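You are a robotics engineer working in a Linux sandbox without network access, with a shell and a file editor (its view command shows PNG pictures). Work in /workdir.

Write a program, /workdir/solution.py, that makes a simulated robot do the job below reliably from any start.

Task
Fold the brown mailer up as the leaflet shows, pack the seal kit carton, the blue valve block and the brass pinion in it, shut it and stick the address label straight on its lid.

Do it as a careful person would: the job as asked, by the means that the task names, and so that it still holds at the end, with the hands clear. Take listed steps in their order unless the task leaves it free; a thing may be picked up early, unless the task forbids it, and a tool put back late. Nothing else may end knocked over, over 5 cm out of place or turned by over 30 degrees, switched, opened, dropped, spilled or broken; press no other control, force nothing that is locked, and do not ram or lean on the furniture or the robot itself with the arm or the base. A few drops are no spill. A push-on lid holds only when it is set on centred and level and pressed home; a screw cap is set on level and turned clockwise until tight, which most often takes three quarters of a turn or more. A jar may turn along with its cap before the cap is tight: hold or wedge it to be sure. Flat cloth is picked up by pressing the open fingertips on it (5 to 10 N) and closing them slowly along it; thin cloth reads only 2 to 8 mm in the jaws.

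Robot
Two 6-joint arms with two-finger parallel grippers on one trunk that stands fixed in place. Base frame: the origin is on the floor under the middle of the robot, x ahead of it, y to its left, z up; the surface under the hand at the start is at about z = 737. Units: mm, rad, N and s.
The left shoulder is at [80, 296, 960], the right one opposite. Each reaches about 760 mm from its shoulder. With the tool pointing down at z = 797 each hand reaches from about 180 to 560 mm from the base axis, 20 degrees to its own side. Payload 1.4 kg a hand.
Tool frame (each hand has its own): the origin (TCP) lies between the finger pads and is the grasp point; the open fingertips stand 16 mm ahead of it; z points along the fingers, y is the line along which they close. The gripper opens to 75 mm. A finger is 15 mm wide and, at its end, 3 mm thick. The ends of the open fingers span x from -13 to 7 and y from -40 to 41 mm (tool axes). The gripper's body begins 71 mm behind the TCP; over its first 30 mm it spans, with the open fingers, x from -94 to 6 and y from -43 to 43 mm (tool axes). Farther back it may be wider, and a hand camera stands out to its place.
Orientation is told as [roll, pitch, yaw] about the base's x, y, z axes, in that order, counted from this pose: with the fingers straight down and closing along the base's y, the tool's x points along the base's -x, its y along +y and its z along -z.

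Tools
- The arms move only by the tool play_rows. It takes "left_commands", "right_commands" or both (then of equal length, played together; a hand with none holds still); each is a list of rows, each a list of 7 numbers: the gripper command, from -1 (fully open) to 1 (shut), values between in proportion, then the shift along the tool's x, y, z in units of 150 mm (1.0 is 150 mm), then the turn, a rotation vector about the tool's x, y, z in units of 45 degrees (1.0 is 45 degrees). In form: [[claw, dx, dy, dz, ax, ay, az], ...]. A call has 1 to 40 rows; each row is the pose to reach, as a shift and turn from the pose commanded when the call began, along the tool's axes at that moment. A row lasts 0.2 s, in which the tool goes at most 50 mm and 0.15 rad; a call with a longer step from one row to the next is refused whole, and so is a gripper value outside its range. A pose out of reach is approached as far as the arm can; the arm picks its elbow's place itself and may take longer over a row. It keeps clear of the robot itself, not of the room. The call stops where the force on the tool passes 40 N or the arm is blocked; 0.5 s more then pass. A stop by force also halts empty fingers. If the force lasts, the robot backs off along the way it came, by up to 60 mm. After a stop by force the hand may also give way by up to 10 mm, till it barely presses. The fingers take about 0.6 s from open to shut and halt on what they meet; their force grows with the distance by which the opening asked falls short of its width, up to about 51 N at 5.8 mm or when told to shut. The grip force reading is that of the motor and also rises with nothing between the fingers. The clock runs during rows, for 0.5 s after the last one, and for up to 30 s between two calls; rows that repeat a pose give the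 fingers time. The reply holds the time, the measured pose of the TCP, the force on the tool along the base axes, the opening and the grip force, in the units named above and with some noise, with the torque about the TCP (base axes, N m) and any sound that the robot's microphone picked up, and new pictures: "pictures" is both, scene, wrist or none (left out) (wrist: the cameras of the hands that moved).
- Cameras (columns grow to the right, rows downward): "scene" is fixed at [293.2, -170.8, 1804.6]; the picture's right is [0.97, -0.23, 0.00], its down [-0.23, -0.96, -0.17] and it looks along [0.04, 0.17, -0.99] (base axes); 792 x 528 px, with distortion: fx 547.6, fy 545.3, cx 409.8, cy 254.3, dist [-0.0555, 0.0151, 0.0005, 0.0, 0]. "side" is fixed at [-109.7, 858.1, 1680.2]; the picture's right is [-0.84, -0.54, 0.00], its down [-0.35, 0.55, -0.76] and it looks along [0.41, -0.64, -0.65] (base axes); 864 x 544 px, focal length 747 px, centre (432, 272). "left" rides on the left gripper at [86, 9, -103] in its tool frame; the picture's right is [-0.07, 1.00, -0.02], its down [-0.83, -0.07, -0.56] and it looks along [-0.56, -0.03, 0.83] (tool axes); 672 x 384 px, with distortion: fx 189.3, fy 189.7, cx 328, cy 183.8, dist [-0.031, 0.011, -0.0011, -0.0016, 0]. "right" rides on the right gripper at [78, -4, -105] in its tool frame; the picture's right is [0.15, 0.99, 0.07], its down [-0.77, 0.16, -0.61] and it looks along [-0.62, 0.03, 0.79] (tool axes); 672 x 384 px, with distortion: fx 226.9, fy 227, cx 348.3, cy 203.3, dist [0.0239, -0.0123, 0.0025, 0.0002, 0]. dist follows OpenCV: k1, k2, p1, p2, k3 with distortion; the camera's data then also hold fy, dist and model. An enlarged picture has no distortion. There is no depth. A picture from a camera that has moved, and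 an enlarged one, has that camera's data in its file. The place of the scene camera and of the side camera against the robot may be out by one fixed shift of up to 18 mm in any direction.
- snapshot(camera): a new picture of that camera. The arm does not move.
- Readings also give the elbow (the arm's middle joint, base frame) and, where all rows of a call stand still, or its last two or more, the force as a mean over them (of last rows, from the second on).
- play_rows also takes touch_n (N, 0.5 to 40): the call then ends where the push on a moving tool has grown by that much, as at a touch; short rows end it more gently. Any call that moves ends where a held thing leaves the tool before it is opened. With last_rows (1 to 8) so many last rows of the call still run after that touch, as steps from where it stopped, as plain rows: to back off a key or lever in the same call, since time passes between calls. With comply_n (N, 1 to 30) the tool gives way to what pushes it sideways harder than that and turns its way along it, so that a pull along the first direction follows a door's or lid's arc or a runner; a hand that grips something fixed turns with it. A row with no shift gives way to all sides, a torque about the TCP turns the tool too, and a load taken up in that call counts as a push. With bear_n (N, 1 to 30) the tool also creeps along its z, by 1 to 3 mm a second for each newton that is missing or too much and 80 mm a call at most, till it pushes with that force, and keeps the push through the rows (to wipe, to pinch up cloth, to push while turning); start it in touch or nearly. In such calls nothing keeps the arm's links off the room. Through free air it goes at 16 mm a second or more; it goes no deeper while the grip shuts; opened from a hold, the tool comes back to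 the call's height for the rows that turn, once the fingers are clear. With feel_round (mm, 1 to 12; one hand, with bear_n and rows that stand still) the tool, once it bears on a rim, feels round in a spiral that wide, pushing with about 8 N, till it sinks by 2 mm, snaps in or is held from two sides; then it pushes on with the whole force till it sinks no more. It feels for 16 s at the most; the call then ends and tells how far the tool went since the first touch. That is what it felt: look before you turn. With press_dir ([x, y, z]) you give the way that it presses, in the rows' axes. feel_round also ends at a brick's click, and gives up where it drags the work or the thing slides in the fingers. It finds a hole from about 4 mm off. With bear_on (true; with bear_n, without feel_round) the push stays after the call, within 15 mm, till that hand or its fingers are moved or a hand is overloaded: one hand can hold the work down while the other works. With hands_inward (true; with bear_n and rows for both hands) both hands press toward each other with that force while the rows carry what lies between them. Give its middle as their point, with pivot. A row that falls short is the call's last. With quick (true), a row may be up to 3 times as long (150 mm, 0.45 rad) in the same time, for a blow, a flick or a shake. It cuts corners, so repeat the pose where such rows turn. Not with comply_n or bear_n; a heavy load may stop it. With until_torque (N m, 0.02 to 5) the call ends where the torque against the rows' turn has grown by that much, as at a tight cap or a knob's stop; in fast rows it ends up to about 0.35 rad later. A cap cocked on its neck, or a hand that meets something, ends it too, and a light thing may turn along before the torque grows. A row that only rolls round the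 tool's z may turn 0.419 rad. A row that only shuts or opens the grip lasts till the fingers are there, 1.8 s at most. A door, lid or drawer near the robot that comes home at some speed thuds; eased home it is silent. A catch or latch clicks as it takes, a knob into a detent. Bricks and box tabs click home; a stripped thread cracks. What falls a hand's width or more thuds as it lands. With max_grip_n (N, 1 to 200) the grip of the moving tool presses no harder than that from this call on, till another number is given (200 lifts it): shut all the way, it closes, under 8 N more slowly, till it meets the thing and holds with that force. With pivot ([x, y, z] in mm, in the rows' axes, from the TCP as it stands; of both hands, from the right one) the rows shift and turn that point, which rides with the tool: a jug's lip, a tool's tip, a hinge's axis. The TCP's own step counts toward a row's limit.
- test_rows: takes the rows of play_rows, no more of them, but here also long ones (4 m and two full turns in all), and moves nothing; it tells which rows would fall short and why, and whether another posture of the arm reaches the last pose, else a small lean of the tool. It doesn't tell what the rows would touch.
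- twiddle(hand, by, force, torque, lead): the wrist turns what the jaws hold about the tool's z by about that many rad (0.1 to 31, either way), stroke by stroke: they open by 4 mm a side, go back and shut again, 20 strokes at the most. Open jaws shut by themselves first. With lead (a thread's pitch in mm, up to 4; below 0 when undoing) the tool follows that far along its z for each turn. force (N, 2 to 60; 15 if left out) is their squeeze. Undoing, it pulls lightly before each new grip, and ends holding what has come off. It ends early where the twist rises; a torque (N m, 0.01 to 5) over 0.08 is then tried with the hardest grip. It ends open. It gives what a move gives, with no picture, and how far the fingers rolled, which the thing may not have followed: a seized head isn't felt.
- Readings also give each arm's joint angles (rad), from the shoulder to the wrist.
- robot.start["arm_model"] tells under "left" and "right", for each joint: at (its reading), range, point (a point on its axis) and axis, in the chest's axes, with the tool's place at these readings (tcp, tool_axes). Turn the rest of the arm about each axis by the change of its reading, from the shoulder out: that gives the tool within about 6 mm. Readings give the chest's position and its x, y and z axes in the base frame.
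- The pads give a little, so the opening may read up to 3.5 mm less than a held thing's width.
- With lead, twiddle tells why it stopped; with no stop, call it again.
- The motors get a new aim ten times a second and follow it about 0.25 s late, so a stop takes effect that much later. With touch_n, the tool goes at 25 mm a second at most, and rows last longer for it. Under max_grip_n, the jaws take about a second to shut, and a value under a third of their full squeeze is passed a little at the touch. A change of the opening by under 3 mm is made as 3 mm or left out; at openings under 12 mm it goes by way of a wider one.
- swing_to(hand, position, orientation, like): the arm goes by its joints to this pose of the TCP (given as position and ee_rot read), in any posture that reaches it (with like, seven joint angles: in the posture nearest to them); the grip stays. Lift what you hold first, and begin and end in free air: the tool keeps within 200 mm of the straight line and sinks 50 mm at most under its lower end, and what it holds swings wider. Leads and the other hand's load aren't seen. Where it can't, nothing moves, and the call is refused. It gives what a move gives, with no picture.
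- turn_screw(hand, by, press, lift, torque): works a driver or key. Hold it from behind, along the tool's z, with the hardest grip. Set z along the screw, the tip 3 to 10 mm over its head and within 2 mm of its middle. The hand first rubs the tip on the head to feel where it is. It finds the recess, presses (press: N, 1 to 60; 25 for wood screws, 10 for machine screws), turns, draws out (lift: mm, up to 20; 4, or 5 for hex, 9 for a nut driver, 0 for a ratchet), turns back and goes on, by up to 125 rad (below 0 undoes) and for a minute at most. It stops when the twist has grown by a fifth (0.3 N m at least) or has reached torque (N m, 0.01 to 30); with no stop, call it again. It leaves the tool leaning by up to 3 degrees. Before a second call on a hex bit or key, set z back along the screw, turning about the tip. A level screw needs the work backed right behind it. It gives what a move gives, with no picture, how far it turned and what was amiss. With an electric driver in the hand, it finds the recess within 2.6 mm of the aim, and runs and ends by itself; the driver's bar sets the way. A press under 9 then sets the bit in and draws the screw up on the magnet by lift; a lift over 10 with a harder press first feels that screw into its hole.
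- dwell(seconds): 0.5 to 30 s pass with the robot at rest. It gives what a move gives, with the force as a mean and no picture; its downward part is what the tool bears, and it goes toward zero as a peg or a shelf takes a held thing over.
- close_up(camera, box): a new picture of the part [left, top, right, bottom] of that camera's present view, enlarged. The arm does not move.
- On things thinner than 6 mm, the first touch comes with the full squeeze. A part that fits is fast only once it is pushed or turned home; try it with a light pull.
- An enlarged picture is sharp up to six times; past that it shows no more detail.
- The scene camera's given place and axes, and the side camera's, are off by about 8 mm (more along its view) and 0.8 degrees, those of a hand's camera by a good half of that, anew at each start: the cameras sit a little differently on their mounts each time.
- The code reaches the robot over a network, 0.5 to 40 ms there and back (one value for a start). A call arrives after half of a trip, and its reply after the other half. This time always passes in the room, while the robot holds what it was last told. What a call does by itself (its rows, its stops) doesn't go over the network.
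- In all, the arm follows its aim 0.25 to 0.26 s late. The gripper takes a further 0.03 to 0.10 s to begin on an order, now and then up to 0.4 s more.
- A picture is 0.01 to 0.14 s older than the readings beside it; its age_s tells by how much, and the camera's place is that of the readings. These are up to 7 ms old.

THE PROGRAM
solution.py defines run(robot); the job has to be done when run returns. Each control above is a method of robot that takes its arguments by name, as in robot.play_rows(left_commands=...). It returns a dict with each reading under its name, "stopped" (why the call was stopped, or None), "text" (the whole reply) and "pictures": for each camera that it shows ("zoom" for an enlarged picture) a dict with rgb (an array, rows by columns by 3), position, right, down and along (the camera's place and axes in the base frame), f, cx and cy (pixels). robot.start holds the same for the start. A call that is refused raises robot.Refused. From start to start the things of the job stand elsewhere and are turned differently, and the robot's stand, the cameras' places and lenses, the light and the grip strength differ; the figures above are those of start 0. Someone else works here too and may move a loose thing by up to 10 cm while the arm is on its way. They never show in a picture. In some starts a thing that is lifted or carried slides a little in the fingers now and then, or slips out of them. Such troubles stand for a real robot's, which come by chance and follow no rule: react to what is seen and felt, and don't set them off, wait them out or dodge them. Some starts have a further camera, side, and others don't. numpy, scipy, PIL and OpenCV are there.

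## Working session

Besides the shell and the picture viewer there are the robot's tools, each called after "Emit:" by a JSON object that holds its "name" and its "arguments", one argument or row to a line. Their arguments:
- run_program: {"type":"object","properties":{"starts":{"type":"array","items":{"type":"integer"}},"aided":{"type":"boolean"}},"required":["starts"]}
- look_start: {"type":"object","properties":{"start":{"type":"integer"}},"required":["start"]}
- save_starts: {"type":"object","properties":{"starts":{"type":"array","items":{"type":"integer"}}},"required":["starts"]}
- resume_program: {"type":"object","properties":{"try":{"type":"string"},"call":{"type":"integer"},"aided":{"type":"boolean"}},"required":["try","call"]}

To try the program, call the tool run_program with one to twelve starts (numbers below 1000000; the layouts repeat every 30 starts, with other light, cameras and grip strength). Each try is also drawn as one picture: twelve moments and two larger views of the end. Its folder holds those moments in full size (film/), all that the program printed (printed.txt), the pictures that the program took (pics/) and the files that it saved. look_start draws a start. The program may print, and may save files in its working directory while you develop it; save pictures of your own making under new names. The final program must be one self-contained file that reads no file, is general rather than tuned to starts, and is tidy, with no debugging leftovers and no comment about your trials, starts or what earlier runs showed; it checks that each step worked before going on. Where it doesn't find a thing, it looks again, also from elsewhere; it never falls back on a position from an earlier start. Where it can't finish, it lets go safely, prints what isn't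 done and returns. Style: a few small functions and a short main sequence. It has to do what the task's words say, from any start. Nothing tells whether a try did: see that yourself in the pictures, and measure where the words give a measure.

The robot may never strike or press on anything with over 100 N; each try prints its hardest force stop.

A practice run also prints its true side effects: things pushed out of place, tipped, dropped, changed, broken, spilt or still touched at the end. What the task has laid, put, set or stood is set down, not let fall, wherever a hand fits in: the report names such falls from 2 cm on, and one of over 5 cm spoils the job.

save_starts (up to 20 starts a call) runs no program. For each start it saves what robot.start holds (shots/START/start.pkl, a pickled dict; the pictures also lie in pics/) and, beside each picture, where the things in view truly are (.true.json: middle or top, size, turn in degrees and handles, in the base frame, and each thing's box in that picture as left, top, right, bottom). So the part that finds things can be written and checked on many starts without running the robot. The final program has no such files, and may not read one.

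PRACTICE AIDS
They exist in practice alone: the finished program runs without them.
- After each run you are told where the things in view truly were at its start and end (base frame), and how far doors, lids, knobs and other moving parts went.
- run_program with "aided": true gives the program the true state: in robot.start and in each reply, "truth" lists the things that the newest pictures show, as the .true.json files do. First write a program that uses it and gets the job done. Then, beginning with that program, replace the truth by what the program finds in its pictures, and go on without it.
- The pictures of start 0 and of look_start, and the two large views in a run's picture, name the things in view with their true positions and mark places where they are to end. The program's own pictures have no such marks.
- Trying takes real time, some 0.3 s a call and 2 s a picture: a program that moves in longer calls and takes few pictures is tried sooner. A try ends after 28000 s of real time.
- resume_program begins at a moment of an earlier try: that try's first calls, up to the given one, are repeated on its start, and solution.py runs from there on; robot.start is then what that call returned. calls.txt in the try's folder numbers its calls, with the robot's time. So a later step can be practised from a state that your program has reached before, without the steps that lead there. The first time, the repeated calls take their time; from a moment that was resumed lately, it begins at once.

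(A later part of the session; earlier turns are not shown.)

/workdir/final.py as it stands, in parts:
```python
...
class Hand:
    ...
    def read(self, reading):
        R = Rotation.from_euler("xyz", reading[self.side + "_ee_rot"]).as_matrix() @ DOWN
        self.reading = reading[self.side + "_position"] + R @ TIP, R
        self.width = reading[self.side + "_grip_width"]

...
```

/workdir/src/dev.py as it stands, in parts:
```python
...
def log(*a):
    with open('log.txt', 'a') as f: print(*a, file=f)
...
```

```bash
cd /workdir; cat src/fold.py
```

```text
# ---------------------------------------------------------------- folding

# Where and how a wall is pinched, and how far apart the fingers may then be.
FRONT_WALL = vec(-67, 60, 46), attitude((0, -0.45, -1), Y), (0.8, 5)
SIDE_WALL = vec(28, 105, 22), leaning(39, 0), (6, 13)


def finger(R, gap, side):
    """From the middle between the fingertips to the one on this side."""
    return R[:, 1] * np.sign(R[:, 1] @ side) * gap / 2


def hold_down(bench, hand, x, y, R=attitude((0, -0.6, -1), Y), gap=60):
    p = vec(x, y, 3)
    bench.reach(hand, p + 95 * Z, R)
    bench.work(hand, to(p + 30 * Z, R, gap), *landing(p, 18))
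    state(bench, 'hold')  #DEV


def hold_wall(bench, hand, wall, force=0):
    p, R, widths = wall
    bench.reach(hand, (p - 60 * R[:, 2]) * LEVEL + 128 * Z, R)
    bench.work(hand, to(gap=40), to(p, speed=80), to(gap=0, wait=0.6), to(force=-force * Z))
    state(bench, 'wall')  #DEV
    bench.pinches(hand, *widths, "a wall")


def leave(bench, hand, *waypoints):
    """Takes a hand out of the scene camera's way along these waypoints, or else as best it can."""
    try:
        bench.work(hand, *waypoints, to(*BESIDE))
    except Failed as e:  #DEV
        log('NOTE leave', e); bench.withdraw(hand); bench.park(hand)  #DEV
    except Failed:
        bench.withdraw(hand)
        bench.park(hand)


def let_go(bench, hand, gap=None):
    p, back = bench.where(hand), -hand.R[:, 2] @ bench.box.R * (1, hand.sign, 1)
    leave(bench, hand, to(p), to(gap=gap, wait=0.4), to(p + 50 * back + 50 * Z))


def lift_edge(bench, hand, crease, out, length, R, angle, gap=70, stiff=True):
    """Presses one finger's pad against the cut edge of a flap that lies flat and carries it up round its crease.
    A stiff flap can be felt on the finger then."""
    pivot = crease - finger(R, gap, out)
    beside = pivot + (length + 8) * out
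    bench.reach(hand, beside + 45 * Z, R)
    for down in 3, 5, 2:
        bench.work(hand, to(beside + 45 * Z, R, gap), *landing(beside, 6))
        level = (bench.where(hand) - beside) * Z
        bench.work(hand, to(pivot + length * out + level, force=-7 * out - down * Z, speed=30))
        state(bench, 'edge')  #DEV
        radius = np.clip((bench.where(hand) - pivot) @ out, length - 12, length)
        bench.work(hand, *(to(pivot + radius * toward(out, Z, a), force=-(7 if stiff else 5) * toward(out, Z, a - 20), speed=80)
                           for a in np.arange(angle, 5, -12)[::-1]))
        state(bench, 'lift')  #DEV
        if bench.meets(hand) or not stiff:
            break


def ear_grip(end, wall, ear, slant, along=44, out=38):
    """The pose for pinching an ear at the front (-1) or back (1) end, with its wall and itself folded that far."""
    up, inward = toward(end * X, Z, wall), toward(Z, -end * X, wall)
    way = toward(Y, inward, ear)
    return vec(66.5 * end, 105, 1.5) + along * up + out * way, attitude(-toward(way, up, slant), -end * up)


def raise_front(bench, side):
    hand = getattr(bench, side)
    hold_down(bench, bench.other(hand), -25, 55)
    lift_edge(bench, hand, vec(-95, 105, 0), Y, 61.6, leaning(0, 6), 48)
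    bench.work(hand, to(bench.where(hand)), to((-100, 165, 50)))
    state(bench, 'rel')  #DEV
    R = ear_grip(-1, 0, 38, 4)[1]
    bench.work(hand, to((-110, 179, 46), R, 44), to((-110, 146, 23), speed=60), to(*ear_grip(-1, 0, 36, 4), speed=40), to(gap=0, wait=0.6))
    state(bench, 'pinch')  #DEV
    bench.pinches(hand, 0.8, 5, "the front ear")
    bench.work(hand, *(to(*ear_grip(-1, a, 43, 4)) for a in (10, 20, 30)), to(wait=1))
    state(bench, 'up')  #DEV
    bench.work(hand, to(*ear_grip(-1, 16, 38, 4)), to(gap=24, wait=0.4), to(*ear_grip(-1, 16, 38, 4, out=85)))
    R = attitude((0, -0.3, -1), -X)
    bench.work(hand, to((-110, 155, 60), R, 0), *landing(vec(-112, 156, 3), 4), to(force=-4 * Z, wait=3))
    state(bench, 'flat')  #DEV
    leave(bench, hand, to((-110, 156, 90)))
    let_go(bench, bench.other(hand))
    bench.box.folded(14, "front")


def bend_front(bench, side, y):
    hand, crease, R = getattr(bench, side), vec(-66.5, y, 0), attitude((0.1, -0.2, -1), Y)
    hold_down(bench, bench.other(hand), 25, 37 - y, attitude((0, -0.8, -1), -X), 0)
    lift_edge(bench, hand, crease, -X, 69, R, 60, gap=50)
    R, pivot = attitude((0.12, -0.6, -1), Y), crease - finger(R, 20, -X) + 8 * Y
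    for a, f in (80, 4), (95, 6), (110, 6.5), (125, 6), (140, 5), (152, 4), (156, 9), (158, 14):
        bench.other(hand).push = np.interp(a, (80, 110), (-13, -9)) * Z
        bench.work(hand, to(pivot + 53 * toward(-X, Z, a) + 3 * Z, R, 20, force=f * toward(Z, X, a), speed=20))
        state(bench, a)  #DEV
    bench.work(hand, to(force=2 * toward(Z, X, 158), wait=3))
    state(bench, 'over')  #DEV
    leave(bench, hand, *(to(pivot + 58 * toward(-X, Z, a)) for a in (130, 105, 80)), to(pivot + (-10, 0, 130)))
    let_go(bench, bench.other(hand))
    bench.box.folded(85, "front")


def fold_front_ear(bench, side):
    """One finger swings the ear in and squeezes it toward the wall, which the other finger backs."""
    hand = getattr(bench, side)
    R, hinge, other = FRONT_WALL[1], vec(-67, 105, 46), bench.other(hand)
    hold_wall(bench, other, FRONT_WALL, 15)

    def straddle(angle, behind):
        inner = 38 * toward(Y, X, angle) - 3 * toward(X, -Y, angle)
        return to(hinge + (inner[0] - behind) / 2 * X + inner[1] * Y, R, max(inner[0] + behind, 0), speed=60)

    bench.reach(hand, hinge + (-26, 40, 80), R)
    bench.work(hand, to(gap=0), to(hinge + (-26, 40, 0), speed=70))
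    for a, b in (20, 14), (50, 14), (75, 14), (95, 14), (120, 10), (145, 4), (160, 2):
        bench.work(hand, straddle(a, b))
        state(bench, a)  #DEV
    leave(bench, hand, to(wait=2), straddle(130, 8), straddle(100, 12), straddle(75, 12), to(hinge + (12, 15, 80)))
    let_go(bench, other, 30)
    bench.box.folded(85, side + " front ear")


def fold_back_ear(bench, side):
    hand, crease, R = getattr(bench, side), vec(90, 105, 0), leaning(4, 11)
    hold_down(bench, bench.other(hand), 30, 55)
    lift_edge(bench, hand, crease, Y, 61.6, leaning(1, 6), 60)
    for a in (85, 110, 130, 148, 160):
        bench.work(hand, to(crease - finger(R, 28, Y) + 46 * toward(Y, Z, a) + 3 * Z, R, gap=28, force=1.5 * toward(Z, -Y, a), speed=70))
        state(bench, a)  #DEV
    leave(bench, hand, to(wait=2), *(to(crease - finger(R, 28, Y) + 48 * toward(Y, Z, a)) for a in (135, 110, 80)), to(crease + 130 * Z))
    let_go(bench, bench.other(hand))
    bench.box.folded(85, side + " back ear")


def raise_back(bench, ahead):
    """The hands swing the back wall up by its ears, one after the other; the right one keeps hold.
    While both have hold and the lid is off the table, they slide the mailer ahead by so many mm."""
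    for hand, first, last, slant in (bench.left, 0, 46, -5), (bench.right, 46, 91, 45):
        p, R = ear_grip(1, first, 88, slant, 38, 38)
        bench.reach(hand, p + 50 * Z, attitude((0.2, 0, -1), -X))
        bench.work(hand, to(p + 45 * Z, R, 36), to(p, speed=80), to(gap=0, wait=0.6), to(force=-6 * Z))
        state(bench, 'pinch')  #DEV
        bench.pinches(hand, 0.8, 5, "the back ear")
        if first:
            bench.box.pose[:3] = bench.box(ahead * X)
            bench.move({each: [to(), to(each.p + ahead * bench.box.R[:, 0], speed=60), to(force=-6 * Z)] for each in bench.hands})
            state(bench, 'ahead')  #DEV
            let_go(bench, bench.left, 30)
        bench.work(hand, *(to(*ear_grip(1, wall, 88, slant, 38, 38), force=-6 * Z) for wall in np.linspace(first, last, 5)))
        state(bench, last)  #DEV
    bench.box.folded(88, "back")


def rock(bench, hand, degrees):
    """Turns a hand that holds the box about the floor's back corner on its side: about x that tips the box, about y its back wall."""
    corner, turn = bench.box(66.5, 110 * hand.sign, 0), spin(bench.box.R @ (degrees * (hand.sign, 1, 1)))
    bench.go(hand, to(corner + turn @ (hand.p - corner), turn @ hand.R, force=hand.push * Z))
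    state(bench, 'tip')  #DEV


def roll_side(bench, hand):
    """The outer finger brings the flap up and over the ears; then it backs the wall while the inner one rolls it in."""
    def astride(inner, outer):
        (y, z), (wide, rise) = np.add(inner, outer) / 2, np.subtract(outer, inner)
        return to((25, y, z), leaning(36, np.degrees(np.arctan2(-rise, wide))), np.hypot(wide, rise), -2.5 * Z, 60)

    foot, ridge, R = vec(0, 108.3, 0), vec(10, 104, 74), leaning(32, 17)
    rock(bench, bench.other(hand), -6 * X)
    lift_edge(bench, hand, foot, Y, 150, leaning(3, 18), 32, 50, stiff=False)
    rock(bench, bench.other(hand), 6 * X)
    bench.work(hand, *(to(foot + r * toward(Y, Z, a) - finger(R, 50, Y), R) for r, a in ((130, 38), (127, 52), (124, 70), (124, 86))),
               *(to(ridge + 46 * toward(Y, Z, a) - finger(R, gap, Y), R, gap, 2.5 * toward(Z, -Y, a), 60)
                 for a, gap in ((110, 50), (135, 50), (160, 50), (175, 50), (175, 0))))
    state(bench, 'level')  #DEV
    tips = [((75, 103), (76, 103)), ((78, 105), (152, 96)), ((75, 102), (138, 62)), ((58, 94), (106, 62)),
            ((52, 74), (106, 58)), ((56, 52), (108, 48)), ((68, 36), (110, 36)), ((83, 22), (111, 22))]
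    for first in 0, -1, -2, -2:
        bench.work(hand, *(astride(*pair) for pair in tips[first:]))
        state(bench, 'in')  #DEV
        bench.work(hand, to((28, 105, max(32, bench.where(hand)[2] + 7)), leaning(39, 0), 0, wait=0.6))
        state(bench, 'sq')  #DEV
        if bench.holds(hand, -1, 13):
            break


def press_tabs(bench, hand):
    """Leans the palm on the ridge of the rolled wall, which the fingers keep shut, till both tabs click.
    If they don't, the back wall is eased to and fro, as it may be in the way."""
    p, hand.contact = vec(28, 105, 20), vec(8, 0, -82)
    for force, ease in (22, 0), (28, 4), (28, 4), (28, -10), (32, 2):
        if bench.holds(hand, 6, 13):
            with suppress(Failed):
                bench.work(hand, to(gap=14), to(p, leaning(39, 0), 0, wait=0.6), *(to(force=-f * Z) for f in (2, 4, 7, 11, 16)),
                           to(force=-force * Z, wait=0.6), to(force=-12 * Z), max_grip_n=5)
            state(bench, force)  #DEV
            bench.work(hand, to(p), max_grip_n=200)
        if bench.clicks() > 1:
            break
        bench.work(hand, to(p + 12 * Z, wait=0.6))
        rock(bench, bench.other(hand), ease * Y)
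    hand.contact = 0 * X


def finish_side(bench, hand):
    bench.heard = ""
    for _ in range(4):
        roll_side(bench, hand)
        if bench.holds(hand, 6, 13):
            press_tabs(bench, hand)
        if bench.clicks():
            break
        let_go(bench, hand, 30)
    bench.expect(bench.clicks(), "the tabs have not clicked home")
    for each in bench.other(hand), hand:
        let_go(bench, each, 30)
    bench.box.folded(90, *(f"{hand.side} {panel}" for panel in ("outer", "top", "inner", "front ear", "back ear")))
    bench.box.folded(88, "front")
    bench.box.folded(0.1, "lid")


def first_side(bench, ahead):
    raise_back(bench, ahead)
    finish_side(bench, bench.left)


def second_side(bench):
    hold_wall(bench, bench.left, SIDE_WALL, 10)
    finish_side(bench, bench.right)


def shift(bench, route):
    """Slides the mailer along by a wall that stands."""
    wall, hands = (SIDE_WALL, [bench.left]) if bench.box.fold["left outer"] else (FRONT_WALL, bench.hands)
    paths = {hand: [Mailer(*pose).placed(hand.sign, *to(*wall[:2], 0, speed=80)) for pose in (bench.box.pose, *route)] for hand in hands}
    hand = max(hands, key=lambda hand: hand.room_along(paths[hand], bench.blocks))
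    hold_wall(bench, hand, wall)
    bench.box.pose[:] = route[-1]
    bench.go(hand, *paths[hand])
    bench.settle(hand)
    state(bench, 'shift')  #DEV
    let_go(bench, hand, 30)
```

```bash
cd /workdir; ./lg 102_start249 bend earL | cut -c1-200;  ./lg 102_start249 rollL end | cut -c1-230
```

```text
#### 102_start249
== bend call 145
 loc k8 0.81 [379. 105. -8.] err [0.3 0.1 -0.1] F=6
[hold] 234 l=(26,-1,-3 e -1,-4,6 w0 F1.7,-0.2,-17.0 N17)
[edge] 240 l=(23,-3,-3 e 2,-2,6 w0 F-2.7,0.5,-16.8 N17) r=(-108,-42,1 e -3,0,-0 w50 F6.0,0.3,-2.9 N9) FW=4
[lift] 241 l=(26,-2,-2 e -1,-3,5 w0 F-1.9,-0.1,-17.1 N15) r=(-86,-48,42 e 11,6,17 w50 F5.9,-0.9,1.4 N8) box=396,103,736,-6,0 FW=39
[80] 242 l=(29,-1,-2 e -4,-4,5 w0 F-1.7,-0.5,-12.2 N11) r=(-71,-49,58 e 6,-1,-2 w20 F5.1,1.5,-1.4 N4) box=402,101,736,-4,0 FW=62
[95] 244 r=(-40,-48,64 e -12,-2,-7 w20 F4.8,0.8,-2.2 N4) FW=89
[110] 245 r=(-25,-47,63 e -14,-3,-9 w20 F4.7,0.7,-4.0 N6) FW=104
[125] 246 l=(28,-1,1 e -3,-4,2 w0 F-2.6,-0.9,-9.1 N8) r=(-16,-47,55 e -10,-3,-8 w20 F3.7,1.0,-5.0 N6) FW=116 LOW=-2 LWT=2
[140] 248 r=(-12,-47,43 e -4,-3,-5 w20 F3.3,0.6,-5.4 N11) FW=125 LFE=1 LOW=0
[152] 249 r=(-9,-47,41 e -0,-3,-12 w21 F3.6,2.7,-9.4 N10) FW=129
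[156] 250 r=(-7,-48,39 e -2,-2,-13 w22 F5.6,3.0,-14.3 N15) FW=133
[158] 251 r=(-5,-48,36 e -2,-2,-12 w22 F7.5,3.3,-19.0 N18) FW=135 LFE=-1 RFE=-2
[over] 255 l=(29,-0,-0 e -4,-5,3 w0 F-0.1,-1.1,-8.6 N8) r=(-6,-46,39 e -2,-4,-15 w22 F3.3,3.2,-8.8 N9)
NOTE 3 20 stopped in row 3 (right hand): the held thing left the tool; the commanded pose is now the measured one
 loc k9 0.82 [390. 102. -4.] err [0.2 0.1 0.4] F=79
 stray 0
== earL call 167
#### 102_start249
== rollL call 239
 loc k19 0.87 [386. 100. -10.] err [0.4 -0.7 0.4] F=79 LFE=85 LBE=87 RFE=85 RBE=88
[pinch] 406 l=(105,106,40 e -0,0,-1 w2 F0.7,0,-6.2 N8) box=397,98,736,-10,0
[46] 409 l=(60,104,51 e 5,3,5 w2 F1.7,0.6,-5.4 N7) BW=44
[pinch] 414 r=(64,-107,57 e 2,1,-2 w2 F-0.2,0.1,-6.3 N13)
[ahead] 416 
[91] 422 l=(-41,230,159 e 1,0,1 w30 F-0.5,-0.1,0.2 N3) r=(26,-108,38 e 2,1,1 w2 F1.3,0.3,-6.0 N9) BW=88
[tip] 423 r=(26,-112,37 e 2,1,2 w2 F0.4,0.6,-6.0 N6) box=397,98,744,-10,5 ROW=5
[edge] 429 l=(-1,225,9 e 1,9,-2 w50 F0.0,-4.9,-3.2 N9) r=(25,-108,37 e 3,-2,2 w2 F0.5,4.6,-6.1 N6) box=395,98,745,-9,5 LOW=-6 LWT=-1
[lift] 430 l=(-5,200,81 e 5,4,1 w50 F0.4,-4.1,-0.2 N5) r=(26,-110,37 e 2,0,2 w2 F0.1,3.3,-5.9 N6) box=394,95,744,-8,4 LIW=14 LOW=11 LWT=14 RBE=90
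[tip] 431 l=(-5,191,83 e 5,13,-1 w50 F0.3,-2.5,-0.3 N4) r=(26,-109,37 e 2,3,1 w2 F0.7,0,-5.9 N8) box=394,95,736,-8,0 LIW=11 LOW=25 LWT=12 ROW=1
[level] 436 l=(11,52,82 e -1,6,-4 w0 F1.4,-0.1,-4.0 N2) box=392,94,736,-7,0 LBE=90 LFE=96 LIW=24 LOW=89 LWT=67
NOTE 23 23 stopped in row 23 (left hand): the held thing left the tool; the commanded pose is now the measured one
[in] 444 l=(42,92,40 e -17,5,-18 w29 F4.7,0.3,-10.2 N12) box=400,96,736,-11,0 LFE=90 LIW=110 LWT=44 RBE=88
[sq] 446 l=(32,104,45 e -4,1,2 w9 F-5.6,0.0,5.8 N6) r=(25,-106,37 e 2,-0,2 w2 F0.4,-0.3,-5.5 N6) box=394,98,737,-8,1 LIW=125 LWT=54 RBE=90 RFE=89
[22] 450 l=(41,103,31 e -13,2,-11 w8 F4.1,0,-13.4 N15) r=(23,-107,35 e 4,1,4 w3 F0.9,-0.1,-5.4 N6) box=398,101,736,-11,0 LIW=120 LWT=59 RBE=86 RFE=87
[tip] 453 l=(39,105,35 e -11,0,-3 w8 F-6.6,0.0,5.4 N1) box=396,100,736,-10,0 RBE=88
[28] 457 l=(36,104,25 e -8,1,-5 w8 F2.7,0.1,-11.0 N15) LWT=61
[tip] 460 l=(34,105,31 e -6,0,1 w8 F-7.6,0.2,7.7 N3) r=(27,-107,37 e 4,1,5 w2 F-1.0,-0.3,-4.9 N5) box=395,98,738,-8,2
[28] 464 l=(33,104,20 e -5,1,0 w8 F-0.8,0.3,-6.1 N10) box=395,99,736,-9,0 LIW=118
[tip] 467 l=(26,106,25 e 2,-1,7 w9 F-5.7,-0.2,7.7 N4) r=(27,-105,38 e 6,-2,6 w2 F-0.8,-0.8,-4.5 N6) box=390,100,738,-7,2 RBE=90
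[28] 471 l=(28,106,20 e -0,-1,0 w9 F2.8,-0.1,-10.3 N17) box=392,101,736,-8,0
[tip] 474 l=(28,106,26 e 0,-1,6 w9 F-6.6,-0.2,8.4 N5) r=(25,-103,38 e 1,-3,-0 w2 F1.6,-0.5,-5.5 N10)
[32] 478 l=(27,104,18 e 1,1,2 w9 F1.9,0.0,-8.5 N14) LIW=115 LWT=65
[tip] 481 l=(27,108,25 e 1,-3,7 w8 F-7.0,-0.7,8.7 N5) r=(25,-103,37 e 3,-3,2 w2 F-0.3,-0.5,-5.5 N5) box=390,103,738,-8,1
[tip] 486 l=(-43,229,156 e 3,1,4 w30 F-0.7,-0.4,1.7 N2) r=(26,-107,38 e 2,-3,1 w2 F0.2,-0.3,-5.6 N6) box=389,102,746,-7,6 BW=86 LIW=71 LWT=35 ROW=6
[edge] 492 l=(-6,204,11 e 6,30,-4 w50 F-0.3,-1.6,-2.3 N5) r=(23,-103,38 e 5,-8,1 w2 F0.6,3.7,-5.6 N7) box=388,103,748,-7,6 LBE=87 LOW=51
[lift] 493 l=(-6,178,81 e 6,23,0 w50 F-0.1,0.3,1.0 N7) box=386,105,748,-6,7 LFE=88
[tip] 494 l=(-6,181,80 e 6,21,1 w50 F0.1,-0.2,1.2 N5) r=(23,-100,39 e 4,-7,0 w2 F1.0,-1.6,-5.4 N7) box=386,106,741,-6,3 ROW=3
[level] 499 l=(0,58,70 e 10,-0,8 w0 F0.0,-0.2,-0.1 N7) box=386,106,738,-6,1 ROW=1
[in] 504 l=(16,98,18 e 9,-1,4 w28 F2.0,-0.3,-3.5 N6) box=390,107,736,-8,0 LBE=94 LOW=21 LWT=33 RBE=88
[sq] 506 l=(12,108,20 e 16,-3,12 w2 F0.3,-0.3,3.3 N2) r=(25,-104,38 e 3,-3,1 w2 F1.2,-0.3,-6.0 N6) box=387,102,736,-7,0 LBE=88 LFE=80 LIW=63 LOW=19 LWT=30 RBE=90
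[tip] 510 l=(-43,230,160 e 3,-0,-0 w30 F0.5,-0.1,-0.8 N2) r=(24,-107,38 e 4,-3,1 w2 F1.0,0.1,-6.3 N6) box=386,101,746,-6,5 ROW=5
[edge] 516 l=(-4,206,11 e 4,28,-4 w50 F-0.3,-1.8,-2.7 N4) r=(21,-98,39 e 7,-12,0 w2 F1.1,3.0,-5.4 N5) box=379,106,750,-3,8 LOW=21 RBE=93 ROW=8
[lift] 518 l=(-5,179,80 e 5,22,1 w50 F0,0.1,1.3 N2) LOW=48
[tip] 518 r=(23,-98,38 e 5,-8,0 w2 F0.9,-2.0,-4.9 N7) box=379,106,742,-3,4 LLW=2 LOW=36 ROW=4
[level] 524 l=(-0,60,71 e 10,-2,7 w0 F0.8,-0.6,-1.5 N1) box=379,106,739,-2,2 LIW=65 LOW=32 ROW=2
[in] 529 l=(27,120,27 e -2,-23,-5 w27 F3.1,-3.3,-7.1 N8) r=(32,-120,37 e -4,14,2 w2 F-0.7,1.4,-5.3 N8) box=392,77,736,-6,0 LBE=41 LIW=55 LLW=10 LOW=6 LWT=26 RBE=96 ROW=0
NOTE 3 5 stopped in row 3 (left hand): the held thing left the tool; the commanded pose is now the measured one
[sq] 532 l=(27,106,33 e 1,-1,1 w0 F-0.1,-0.1,0.5 N1) r=(32,-116,37 e -4,10,2 w2 F-0.8,0.7,-4.9 N6) box=395,82,736,-7,0 LBE=48 LLW=-1 LOW=8 RBE=94
[tip] 537 l=(-42,229,160 e 2,1,0 w30 F0.1,-0.1,-0.3 N3) r=(30,-118,37 e -2,7,2 w2 F-0.5,1.1,-5.8 N7) box=393,85,743,-7,4 RBE=92 ROW=4
[edge] 542 l=(-1,212,10 e 1,23,-3 w50 F-0.6,-2.6,-2.7 N6) r=(23,-98,38 e 5,-13,1 w2 F0.3,2.7,-4.5 N8) box=373,100,750,1,8 LBE=42 LOW=6 RBE=98 ROW=8
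[lift] 544 l=(-10,204,67 e 10,-3,14 w50 F0.4,-4.4,5.4 N8) r=(28,-91,45 e 0,-20,-6 w2 F-0.7,-0.8,-3.1 N6) box=375,104,768,4,16 LIW=57 LWT=49 RBE=104 ROW=15
[tip] 545 r=(34,-88,54 e -6,-18,-15 w3 F2.1,-2.5,-6.8 N15) box=380,104,767,5,14 BW=81 LBE=44 LOW=12 LWT=53 RBE=106 ROW=12
[level] 550 l=(1,59,71 e 9,-1,7 w0 F-0.1,-0.2,-0.3 N3) r=(35,-106,44 e -7,-0,-5 w2 F-1.2,0.2,-6.2 N7) box=377,89,739,-1,2 BW=75 LBE=82 LFE=87 LIW=66 LOW=32 LWT=35 RBE=98 
[in] 555 l=(15,97,15 e 10,0,7 w28 F1.1,0,-1.7 N4) box=384,93,737,-5,1 LOW=19 LWT=30 RBE=94
[sq] 557 l=(10,103,19 e 18,2,13 w2 F0.2,0.8,3.5 N2) box=381,91,738,-3,1 LIW=60
RETRY Failed('the tabs have not clicked home') carry_out:1665 first_side:1227 finish_side:1217
[exc] 561 l=(-40,228,159 e -0,2,1 w30 F-1.0,0.0,1.1 N7) r=(33,-107,43 e -6,0,-4 w2 F-0.6,0.5,-6.6 N8) FW=76 RBE=96

 loc k20 0.46 [367. 90. -3.] err [0.7 -1.4 -0. ] F=76 LFE=85 LBE=85 RFE=85 RBE=87
 loc k21 0.45 [367. 90. -3.] err [0.6 -1.5 -0. ] F=76 LFE=85 LBE=85 RFE=85 RBE=87
 loc k22 0.45 [367. 90. -3.] err [0.6 -1.5 0. ] F=76 LFE=85 LBE=84 RFE=85 RBE=87
[pinch] 580 l=(105,106,41 e -1,-0,-1 w2 F0.8,-0.2,-6.5 N7) r=(-330,-651,220 e 0,1,2 w16 F0.2,0,1.7 N1) box=380,88,737,-2,1 BW=40 LBE=88 LLW=20 LWT=28 RBE=88
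[46] 583 l=(61,105,55 e 4,2,1 w2 F5.6,-0.2,-9.0 N13) box=383,86,737,-1,1 BW=84 LBE=85
[pinch] 589 l=(64,126,55 e 2,-20,0 w2 F3.3,-3.1,-8.3 N10) r=(65,-118,40 e 0,11,15 w0 F-0.5,0.3,-1.4 N8) box=366,131,736,-13,0 LBE=103 RLW=-94
RETRY Failed('the fingers are 0 mm apart on the back ear') carry_out:1665 first_side:1226 raise_back:1147 pinches:725
[exc] 589 

 loc k23 0.38 [353. 127. -14.] err [1.2 -2.5 0.3] F=76 LFE=85 LBE=85 RFE=85 RBE=89
 loc k24 0.38 [353. 128. -14.] err [1.3 -2. 0.3] F=76 LFE=85 LBE=85 RFE=85 RBE=88
 loc k25 0.39 [353. 128. -14.] err [1.3 -2.1 0.3] F=76 LFE=85 LBE=85 RFE=85 RBE=88
EXC Failed('the mailer is not to be seen as it should be') carry_out:1659 locate:645
[exc] 601 l=(-393,429,222 e 1,-2,0 w16 F0.3,-0.1,0 N1) r=(-330,-651,222 e 0,1,1 w14 F0.4,0,0.4 N2) box=364,129,736,-14,0 BW=42 LBE=82 RLW=-52
```

```bash
cd /workdir; ./lg 102_start250 bend earL | cut -c1-200; ./lg 102_start250 rollL rollR | cut -c1-230
```

```text
#### 102_start250
== bend call 162
 loc k9 0.89 [401. -2. 3.] err [0.1 -0. -0. ] F=3
[hold] 258 l=(25,-1,-3 e -0,-4,6 w0 F0.6,-0.2,-17.2 N15)
[edge] 264 l=(20,-3,-4 e 5,-2,7 w0 F-3.7,0.7,-16.5 N17) r=(-109,-42,1 e -2,0,-0 w51 F5.9,0.2,-2.4 N13)
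[lift] 266 l=(22,-3,-3 e 3,-2,6 w0 F-2.6,0.2,-16.8 N16) r=(-83,-42,50 e 8,-0,10 w50 F4.6,-1.4,1.3 N6) FW=51
[80] 267 l=(23,-3,-1 e 2,-2,4 w0 F-1.9,-0.2,-12.3 N12) r=(-60,-42,62 e -6,-8,-6 w21 F4.1,-0.1,-0.5 N3) FW=84
[95] 269 r=(-43,-43,63 e -8,-7,-6 w21 F5.0,-0.7,-0.5 N6) FW=100
[110] 270 l=(23,-4,1 e 2,-1,2 w0 F-3.4,0.1,-8.9 N9) r=(-31,-43,61 e -7,-7,-7 w21 F5.7,-0.6,-3.1 N10) box=406,-2,742,2,1 FW=113 ROW=-3 RWT=2
[125] 271 r=(-17,-44,52 e -9,-6,-5 w21 F3.6,-1.0,-2.6 N4) box=408,-2,740,3,0 FW=128 RFE=1 ROW=0
[140] 273 r=(-11,-45,46 e -5,-5,-8 w21 F3.4,0.4,-6.2 N8) FW=136 LFE=-2 RFE=-2
[152] 274 l=(25,-2,-0 e -0,-3,3 w0 F-0.9,-0.3,-8.6 N9) r=(-8,-44,41 e -1,-6,-13 w21 F3.7,2.0,-9.7 N11) FW=140 LFE=-10 RFE=-12
[156] 275 r=(-5,-45,37 e -3,-5,-12 w21 F5.4,1.9,-13.6 N15) FW=146 LFE=-22 RFE=-24
[158] 275 l=(23,-3,-1 e 2,-2,4 w0 F-3.0,0.0,-8.4 N9) r=(-2,-46,33 e -5,-4,-9 w21 F6.5,1.2,-16.5 N17) FW=150 LFE=-35 RFE=-37
[over] 279 l=(26,-2,-0 e -1,-3,3 w0 F-0.3,-0.2,-8.5 N9) r=(-3,-44,34 e -4,-6,-10 w21 F2.0,0.7,-6.2 N8) LFE=-42 RFE=-42
 loc k10 0.90 [403. -2. 3.] err [-0.2 -0.1 -0.4] F=85
 stray 125
== earL call 183
#### 102_start250
== rollL call 255
 loc k20 0.91 [405. 2. 1.] err [-0.1 -0.4 -1. ] F=86 LFE=85 LBE=88 RFE=85 RBE=87
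[pinch] 429 l=(106,106,43 e -2,1,-3 w2 F0.3,-0.3,-6.9 N12) LBE=88
[46] 432 l=(63,105,56 e 3,1,-0 w2 F4.1,-0.2,-8.1 N12) BW=44
[pinch] 437 r=(65,-107,58 e 1,1,-3 w2 F-0.1,0.4,-6.9 N7)
[ahead] 439 
[91] 445 l=(-42,230,157 e 2,0,3 w30 F-0.5,0.3,1.3 N2) r=(25,-107,39 e 3,1,-0 w2 F3.4,0.3,-8.5 N8) BW=88
[tip] 446 r=(24,-111,38 e 3,1,1 w2 F3.0,1.3,-9.0 N7) box=411,0,748,1,4 ROW=4
[edge] 451 l=(-3,223,8 e 3,12,-2 w51 F0.1,-4.3,-2.6 N7) r=(25,-109,38 e 3,-2,1 w2 F1.9,5.2,-7.7 N10) box=410,-2,749,2,4 LOW=-4 RBE=89
[lift] 453 l=(-5,198,78 e 5,4,3 w50 F0.1,-3.2,1.1 N7) r=(25,-112,38 e 3,1,1 w2 F1.3,3.8,-7.7 N6) box=410,-6,749,3,5 LIW=11 LOW=14 LWT=12 RBE=91 RFE=90
[tip] 454 l=(-5,190,81 e 5,12,0 w50 F0.3,-1.5,0.7 N3) r=(25,-110,38 e 3,3,1 w2 F0.8,0.1,-6.8 N11) box=410,-5,741,3,0 LOW=26 ROW=1
[level] 459 l=(10,57,77 e 0,1,1 w0 F-0.5,0.3,-1.2 N2) LOW=84 LWT=89
[in] 464 l=(26,91,28 e -1,6,-6 w28 F2.2,0.1,-5.6 N3) LIW=61 LOW=89 LWT=98
[sq] 466 l=(27,100,31 e 1,5,4 w9 F-1.8,1.1,3.2 N6) LBE=90 LFE=90 LIW=105 LWT=76
[22] 470 l=(28,102,17 e -0,3,3 w9 F0.5,0.9,-7.7 N8) box=411,-3,740,2,0 LIW=98 LWT=82 heard: click, click
 loc k21 0.92 [405. -1. 2.] err [1.2 -0.9 -0.1] F=88 B=90 L=-0 RFE=85 RBE=87
 stray 0
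== rollR call 281
```

```bash
cd /workdir; cat > /tmp/st.py <<'E'
import glob,re,collections
rows=[]
for f in sorted(glob.glob('runs/08[6-9]*/log.txt')+glob.glob('runs/09*/log.txt')+glob.glob('runs/10*/log.txt')):
    t=open(f).read(); S=dict((m.split()[0],m) for m in re.split(r'^== ',t,flags=re.M)[1:])
    if 'bend' not in S or 'rollL' not in S or len(S['rollL'])<100: continue
    b=S['bend']; fw=[int(x) for x in re.findall(r'FW=(-?\d+)',b)]; locs=re.findall(r'loc k\d+ \S+ \[ *(\S+) +(\S+) +(\S+)\].*F=(-?\d+)',b)
    F2=re.findall(r'loc .* F=(\d+)',S['rollL'])[0]
    mv=[round(float(locs[-1][i])-float(locs[-2][i])) for i in range(3)]
    rows.append((int(locs[-1][3]),int(F2),max(fw or [0]),mv,f.split('/')[1],S['rollL'].count('[sq'),len(re.findall(r'^\[(22|28|32)\]',S['rollL'],flags=re.M)),len(re.findall(r'^\[(22|28|32)\]',S.get('rollR',''),flags=re.M))))
print(len(rows),sorted(collections.Counter(r[0] for r in rows).items()))
for r in sorted(rows)[:16]: print(*r)
print('trouble'); 
for r in rows:
    if r[5]>1 or r[6]>1 or r[7]>1: print(*r)
E
python3 /tmp/st.py; ./lg 102_start240 layout front | cut -c1-200 | head -40;  ./lg 102_start240 carton block | cut -c1-200 | head -70
```

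```text
70 [(78, 1), (79, 1), (81, 4), (82, 2), (83, 2), (84, 10), (85, 26), (86, 12), (87, 10), (88, 1), (89, 1)]
78 78 138 [6, -1, 4] 086_start38 2 3 2
79 79 135 [11, -3, 4] 102_start249 4 5 0
81 81 149 [3, 0, -2] 087_start96 1 1 1
81 82 147 [2, -1, 2] 086_start19 1 3 1
81 82 149 [1, 0, -1] 086_start22 1 1 1
81 82 149 [2, 0, 1] 086_start27 1 1 1
82 83 143 [3, 0, 1] 090_start98 1 3 0
82 85 148 [2, 0, 0] 086_start26 1 1 2
83 82 149 [3, -2, 1] 087_start95 1 3 1
83 83 143 [9, -1, 4] 094_start98 1 3 1
84 81 150 [3, 0, -1] 098_start780007 1 1 1
84 83 144 [6, 3, -4] 087_start91 1 1 1
84 83 146 [9, 3, 4] 087_start99 1 2 1
84 84 146 [3, -1, 2] 087_start98 1 3 0
84 84 146 [4, -2, 2] 086_start28 1 1 1
84 84 147 [2, -2, 1] 086_start23 1 1 1
trouble
84 84 147 [2, -1, 1] 086_start0 1 1 2
81 82 147 [2, -1, 2] 086_start19 1 3 1
82 85 148 [2, 0, 0] 086_start26 1 1 2
78 78 138 [6, -1, 4] 086_start38 2 3 2
85 83 148 [1, 0, 1] 087_start100 1 2 1
87 83 150 [1, 0, 1] 087_start25 1 1 2
85 82 148 [2, 1, -3] 087_start92 1 3 1
83 82 149 [3, -2, 1] 087_start95 1 3 1
84 84 146 [3, -1, 2] 087_start98 1 3 0
84 83 146 [9, 3, 4] 087_start99 1 2 1
85 85 149 [3, 0, -1] 090_start102 1 2 1
85 86 143 [10, -2, 4] 090_start103 1 2 1
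85 84 144 [5, 0, 2] 090_start106 1 3 1
82 83 143 [3, 0, 1] 090_start98 1 3 0
85 86 148 [2, -1, -1] 094_start107 1 2 1
87 88 149 [3, 0, 1] 094_start108 1 1 2
84 85 145 [3, -1, 1] 094_start113 1 2 1
85 85 149 [2, 0, 0] 094_start117 1 2 1
83 83 143 [9, -1, 4] 094_start98 1 3 1
85 83 144 [7, -1, 3] 098_start229 1 3 1
85 87 149 [2, 0, -1] 102_start234 1 2 2
85 85 149 [2, 0, -1] 102_start242 1 4 1
79 79 135 [11, -3, 4] 102_start249 4 5 0
#### 102_start240
== layout call 38
 pinion 0.63 n-1 [256. 262.] -6 err [-2.7 1.5] -66
[grip] 89 l=(-158,228,2 e -0,0,-1 w35 F-0.2,0.4,-1.1 N1) r=(-318,-594,220 e -0,-3,0 w75 F0.0,-0.1,0.4 N3)
aside pinion [400. 430. 739.2] 91.0
[down] 94 l=(-35,416,3 e -2,-1,-3 w35 F-0.4,-0.4,-1.3 N7) pinion=-35,416,8,147,0
 pinion 0.60 n1 [400. 432.] 26 err [-2.9 1.7] 66
 carton 0.23 n-1 [335. 346.] 44 err [-3. 1.7] -0
[grip] 114 l=(-91,323,1 e 0,0,-0 w45 F0,0,-0.1 N1) carton=-90,323,8,51,0
aside carton [490. 420. 739.2] 86.0
[down] 118 l=(54,416,3 e -1,-1,-3 w45 F0,-0.2,-1.0 N2) carton=54,415,8,22,0
 carton 0.67 n1 [487. 423.] 16 err [-3.2 3.6] 1
 block 0.39 n-1 [500. 290.] 166 err [11.2 -2.9] -0
[grip] 138 l=(73,290,3 e 0,-0,-2 w34 F0.4,-0.1,-1.2 N1) block=69,292,8,-7,0
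aside block [330. 490. 739.2] 85.0
[down] 142 l=(-114,465,3 e 0,1,-3 w34 F1.6,1.4,-5.4 N4) block=-114,464,8,42,0
 block 0.63 n1 [326. 490.] 28 err [-3.8 1.5] -7
 block 0.72 n-1 [327. 488.] 34 err [-2.3 0.5] -1
[grip] 162 l=(-116,465,2 e -1,-0,-1 w34 F-0.1,0,-0.4 N1)
aside block [310. 420. 739.2] 85.0
[down] 164 l=(-125,395,1 e -0,-1,-1 w34 F-0.2,-0.1,-0.6 N4) block=-124,396,8,33,0
 block 0.64 n1 [308. 424.] 28 err [-3.3 2.3] 2
 block 0.71 n-1 [308. 422.] 28 err [-2.8 -0.7] 2
[grip] 184 l=(-127,397,1 e -0,-0,-0 w34 F-0.1,0.0,-0.2 N1) block=-125,398,8,35,0
aside block [310. 420. 739.2] 85.0
[down] 187 l=(-125,395,1 e -0,-1,-1 w34 F-0.1,-0.1,-1.1 N1) block=-124,396,8,33,0
 block 0.64 n1 [308. 424.] 28 err [-2.8 2.3] 2
 block 0.71 n-1 [309. 422.] 28 err [-2.3 0.3] 2
[grip] 207 l=(-127,397,1 e 1,0,0 w34 F0,0.0,0.3 N1) block=-125,398,8,35,0
aside block [310. 420. 739.2] 85.0
[down] 210 l=(-123,394,1 e -2,-0,-1 w34 F-0.2,0.1,-0.6 N3) block=-122,395,8,33,0
 block 0.63 n1 [310. 423.] 28 err [-3.8 1.8] 2
 block 0.70 n-1 [310. 421.] 28 err [-3.3 -0.2] 2
[grip] 230 l=(-126,396,1 e 0,-0,-0 w34 F-0.1,-0.1,0.2 N1) block=-123,397,8,35,0
aside block [310. 420. 739.2] 85.0
[down] 232 l=(-125,395,1 e 0,-1,-1 w34 F-0.1,-0.1,-0.6 N2) block=-123,396,8,33,0
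 block 0.64 n1 [310. 424.] 28 err [-2.8 2.3] 2
 block 0.70 n-1 [310. 422.] 28 err [-2.3 0.3] 2
[grip] 252 l=(-126,397,2 e -0,0,-1 w34 F0,0,-0.4 N1) block=-124,398,8,35,0
aside block [310. 420. 739.2] 85.0
#### 102_start240
== carton call 426
 loc k34 0.99 [397. 76. -4.] err [1. -0. 0.2] F=89 B=89 L=-0
 route (404,65,-3) (410,54,-2) (417,43,-2) (423,31,-1) (430,20,0)
[wall] 756 l=(26,104,22 e 2,1,-0 w9 F0.6,-0.1,-1.1 N3) r=(-356,-641,221 e 0,-1,1 w30 F0.3,0.0,0.6 N2)
[shift] 759 l=(29,105,22 e 1,-1,-1 w9 F0.8,-0.3,-1.3 N3) box=427,22,739,1,0
 loc k35 0.98 [433. 21. -0.] err [0.8 -0.2 -0.1] F=88 B=90 L=-0
 carton 0.15 n-1 [497. 426.] 16 err [5.9 5.6] 1
 carton 0.68 n1 [488. 422.] 14 err [-3.1 1.1] -1
 carton 0.14 n-1 [502. 428.] 16 err [10.4 7.1] 1
 carton 0.68 n1 [488. 422.] 14 err [-3.1 1.1] -1
 carton 0.13 n-1 [500. 428.] 14 err [9.4 7.1] -1
 carton 0.68 n1 [488. 422.] 16 err [-3.1 1.1] 1
 carton 0.14 n-1 [498. 427.] 16 err [6.9 6.1] 1
 carton 0.68 n1 [488. 422.] 16 err [-3.1 1.1] 1
 carton 0.13 n-1 [500. 428.] 14 err [9.4 7.1] -1
 carton 0.68 n1 [488. 422.] 14 err [-3.1 1.1] -1
 carton 0.12 n-1 [500. 428.] 14 err [9.4 7.1] -1
 carton 0.68 n1 [488. 422.] 14 err [-3.1 1.1] -1
 carton 0.15 n-1 [498. 427.] 16 err [6.9 6.1] 1
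 carton 0.68 n1 [488. 422.] 14 err [-3.1 1.1] -1
 carton 0.15 n-1 [498. 426.] 14 err [6.4 5.6] -1
 carton 0.68 n1 [488. 422.] 16 err [-3.1 1.1] 1
RETRY Failed('the carton could not be picked up') carry_out:1662 fetch:1393
[exc] 848 l=(-433,519,220 e -1,-0,2 w75 F0,0.2,1.9 N4)

 loc k44 0.98 [433. 21. -0.] err [1. -0.1 -0.2] F=88 B=89 L=-0
 carton 0.15 n-1 [499. 428.] 14 err [7.9 6.6] -1
 carton 0.68 n1 [488. 422.] 14 err [-3.1 1.1] -1
 carton 0.13 n-1 [498. 426.] 14 err [6.9 5.6] -1
 carton 0.68 n1 [488. 422.] 14 err [-3.1 1.1] -1
 carton 0.14 n-1 [498. 427.] 16 err [7.4 6.1] 1
 carton 0.68 n1 [488. 422.] 16 err [-3.1 1.1] 1
 carton 0.13 n-1 [500. 427.] 14 err [8.4 6.1] -1
 carton 0.68 n1 [488. 422.] 14 err [-3.1 1.1] -1
 carton 0.14 n-1 [500. 428.] 14 err [8.9 7.1] -1
 carton 0.68 n1 [488. 422.] 16 err [-3.1 1.1] 1
 carton 0.15 n-1 [498. 426.] 14 err [6.4 5.6] -1
 carton 0.68 n1 [488. 422.] 16 err [-3.1 1.1] 1
 carton 0.15 n-1 [499. 428.] 14 err [7.9 6.6] -1
 carton 0.68 n1 [488. 422.] 16 err [-3.1 1.1] 1
 carton 0.16 n-1 [496. 426.] 14 err [5.4 5.6] -1
 carton 0.68 n1 [488. 422.] 14 err [-3.1 1.1] -1
RETRY Failed('the carton could not be picked up') carry_out:1662 fetch:1393
[exc] 943 

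 loc k53 0.98 [433. 21. -0.] err [0.9 -0.1 -0.1] F=88 B=90 L=-0
 carton 0.14 n-1 [498. 427.] 14 err [7.4 6.1] -1
 carton 0.68 n1 [488. 422.] 16 err [-3.1 1.1] 1
 carton 0.13 n-1 [500. 428.] 14 err [9.4 7.1] -1
 carton 0.68 n1 [488. 422.] 14 err [-3.1 1.1] -1
 carton 0.14 n-1 [500. 427.] 16 err [8.4 6.1] 1
 carton 0.68 n1 [488. 422.] 14 err [-3.1 1.1] -1
 carton 0.13 n-1 [498. 427.] 14 err [7.4 6.1] -1
 carton 0.68 n1 [488. 422.] 16 err [-3.1 1.1] 1
 carton 0.14 n-1 [500. 428.] 14 err [9.4 7.1] -1
 carton 0.68 n1 [488. 422.] 14 err [-3.1 1.1] -1
 carton 0.16 n-1 [496. 426.] 14 err [5.4 5.6] -1
[grip] 1016 l=(61,406,3 e -2,-2,-2 w45 F0.2,-0.1,-0.7 N1) carton=56,402,8,15,0
 loc k60 0.98 [433. 21. -0.] err [0.9 -0.1 -0.2] F=88 B=89 L=-0
[down] 1024 l=(-0,-43,6 e -0,-1,-4 w45 F0.9,-0.2,-2.0 N2) carton=-10,-42,12,0,0
 loc k61 0.98 [433. 21. -0.] err [1. -0. -0.2] F=88 B=90 L=-0
 stray 0
== block call 605
```

```bash
cd /workdir; cat src/pack.py
```

```text
# ---------------------------------------------------------------- the parts

# Width between the jaws, grip force, and the y and heading of the part's place in the box.
PARTS = {"carton": (46, 8, -44, 0), "block": (32, 25, 49, 0), "pinion": (35, 25, 6, -80)}
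LEAN = 30


def best_grip(bench, name, leans, blocks, onward=()):
    """The hand's axes for taking a part and going on along some waypoints, and the room that they leave it."""
    place, heading = bench.parts[name]
    turns = range(0, 360, 30 if name == "pinion" else 180)
    grips = [spin((heading + turn) * Z) @ leaning(lean, 0) for lean in leans for turn in turns]
    return bench.easiest(bench.left, grips, lambda R: [to(bench.above(bench.left, place + 70 * Z), R, 75), to(place + 70 * Z), to(place), *onward], 25, bench.blocks + blocks)


def way_in(box, name):
    """Low waypoints from a part's place to the box's left side."""
    return [to(box(30, 330, 30)), to(box(0, 250, 30), box.R @ spin(PARTS[name][3] * Z) @ leaning(LEAN, 0))]


def packing_grip(bench, name, box):
    return best_grip(bench, name, [LEAN], upright(box), way_in(box, name))


def upright(box):
    """The blocks that the tray and its raised lid take."""
    return [(box(0, 0, 0), box.pose[3], (70, 110, 76)), (box(106, 0, 0), box.pose[3], (40, 160, 275))]


def holds(bench, name):
    return bench.holds(bench.left, PARTS[name][0] - 9, PARTS[name][0] + 9)


def pick(bench, name, R):
    """Looks at a part from close by and, if it still lies as it did, takes it. Tells whether the hand has it."""
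    hand, (place, heading), (width, force, *_) = bench.left, bench.parts[name], PARTS[name]
    bench.travel(hand, place + 70 * Z, R)
    bench.go(hand, to(gap=75))
    view = bench.view(hand)
    score, now, turn = spot(view, PATTERNS[name], place, 40, 40)
    spotted(bench, name, score, now, turn, -1); keep(bench, view)  #DEV
    turn = 0 if name == "pinion" else (turn - heading + 90) % 180 - 90
    if score < 0.05 + (np.linalg.norm(now - place) + abs(turn)) / 100:
        return False
    place = (place + now) / 2
    bench.go(hand, to(place + 30 * Z, spin(turn * Z) @ R, width + 28), to(place + Z, speed=60))
    bench.go(hand, to(gap=0, wait=1), max_grip_n=force)
    state(bench, 'grip')  #DEV
    if holds(bench, name):
        bench.go(hand, to(place + 30 * Z, speed=80))
    if not holds(bench, name):
        release(bench)
    return hand.gap == 0


def release(bench):
    hand = bench.left
    state(bench, 'down')  #DEV
    bench.go(hand, to(gap=min(hand.width + 9, 75), wait=1), to(hand.p + 25 * Z, speed=60))
    bench.go(hand, to(hand.p + 85 * Z), max_grip_n=200)


def distance_to(points, places):
    return cKDTree(np.vstack(points)[:, :2]).query(places[..., :2])[0]


def clearance(bench, places):
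    """How far places are from wherever the mailer will come; it may pass more closely than it may lie."""
    lying, passing, pose = [], [], bench.box.pose
    for need in bench.plan.values():
        *between, last = (Mailer(*p)(need.outline) for p in need.route(bench, pose))
        lying, passing, pose = lying + [last], passing + between, need.place
    return np.minimum(distance_to(lying, places), distance_to(passing, places) + 30)


def draw_in(bench, name, blocks):
    """Presses a fingertip on a part that is too far off to be grasped, or too near the robot's chest, and draws it into reach."""
    hand, top = bench.left, bench.parts[name][0] + 16 * Z
    out = unit((top - shoulder(1)) * LEVEL) if outside([top], *CHEST) > 110 else -X
    mailer = bench.box(next(iter(bench.plan.values())).outline)
    others = [mailer] + [place for other, (place, _) in bench.parts.items() if other != name]
    ways = [(top - np.linspace(40, far, 4)[:, None] * (spin(a * Z) @ out), abs(a) / 8 - far / 10)
            for a in range(-70, 71, 10) for far in (80, 110, 140)]
    end = max(ways, key=lambda way: distance_to(others, way[0]).clip(0, 75) @ (1, 1, 1, 3) / 6 - way[1])[0][-1]
    top += 8 * unit(top - end)
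    choices = [attitude(toward(-Z, out, lean), np.cross(Z, out)) for lean in range(20, 66, 5)]
    R = bench.easiest(hand, choices, lambda R: [to(top + 30 * Z, R, 0), to(top), to(end)], 22, bench.blocks + blocks)[0]
    bench.travel(hand, top + 70 * Z - 60 * out, R)
    bench.go(hand, to(top + 25 * Z, gap=0), *landing(top, 5))
    state(bench, 'press'); shot(bench, 'far', bench.box.local(top), 150)  #DEV
    bench.go(hand, to(end - 2 * Z, force=-5 * Z, speed=60))
    state(bench, 'drawn')  #DEV
    bench.withdraw(hand)


def free_place(bench, name, blocks):
    """Where the part in the hand can be put out of the way and within easy reach, and the hand's axes there."""
    hand, places = bench.left, ground(vec(380, 420, bench.box.pose[2]), 440, 640, 10).reshape(-1, 3)
    others = [place for other, (place, _) in bench.parts.items() if other != name] + [shoulder(1)]
    turns = np.degrees(np.arctan2(*(places - shoulder(1)).T[1::-1]) - np.arctan2(-hand.R[0, 1], hand.R[1, 1]))
    R = np.array([spin(turn * Z) @ hand.R for turn in turns])
    free = np.min([clearance(bench, places), bench.inland(places) + 15, distance_to(others, places) - 5,
                   *(8 * room(bench.blocks + blocks, 1, places + up * Z, R, 75) for up in (0, 110))], axis=0)
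    best = (free.clip(None, 85) - np.linalg.norm((places - (420, 400, 0)) * LEVEL, axis=1) / 8).argmax()
    log('aside', name, places[best], free[best].round())  #DEV
    return places[best], R[best]


def set_aside(bench, name, blocks):
    """Moves a part to a free place within easy reach."""
    R, spare = best_grip(bench, name, (LEAN, 15, 0, 40, -12), blocks)
    if spare < 4:
        draw_in(bench, name, blocks)
    elif pick(bench, name, R):
        place, R = free_place(bench, name, blocks)
        bench.go(bench.left, to(place + 30 * Z, R), to(place, speed=60))
        release(bench)


def clear_parts(bench):
    """Sees to it that the parts lie out of the mailer's way, and can be picked up once it stands."""
    for _ in range(12):
        free = clearance(bench, np.array([place for place, _ in bench.parts.values()]))
        amiss = [name for name, spare in zip(bench.parts, free)
                 if spare < 68 or packing_grip(bench, name, Mailer(*bench.plan["pack the " + name].place))[1] < 6]
        if not amiss:
            break
        name = min(amiss, key=lambda name: np.linalg.norm(bench.parts[name][0] - shoulder(1)))
        set_aside(bench, name, [])
        bench.parts[name] = seek(bench, name)


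def fetch(bench, name):
    """Picks a part up and brings it beside the box."""
    bench.park(bench.right)
    for _ in range(8):
        R, spare = packing_grip(bench, name, bench.box)
        if spare < 1:
            set_aside(bench, name, upright(bench.box))
        elif pick(bench, name, R):
            bench.go(bench.left, *way_in(bench.box, name))
            if holds(bench, name):
                return
            release(bench)
        bench.parts[name] = seek(bench, name)
    raise Failed(f"the {name} could not be picked up")


def lies_outside(bench, name):
    with suppress(Failed):
        return outside(seek(bench, name)[:1], *upright(bench.box)[0]) > 0


def stow(bench, name):
    hand, (_, _, y, heading) = bench.left, PARTS[name]
    bench.work(hand, to((0, 180, 100), spin(heading * Z) @ leaning(LEAN, 0)), to((0, y, 100)), to((0, y, 35), speed=100))
    short = bench.settle(hand) @ bench.box.R * LEVEL
    bench.work(hand, to(short + (0, y, 2), speed=50))
    arrived = holds(bench, name)
    release(bench)
    leave(bench, hand, to((0, 170, 125)))
    bench.expect(arrived or not lies_outside(bench, name), f"the {name} slipped out of the fingers")
    bench.parts.pop(name, None)
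```

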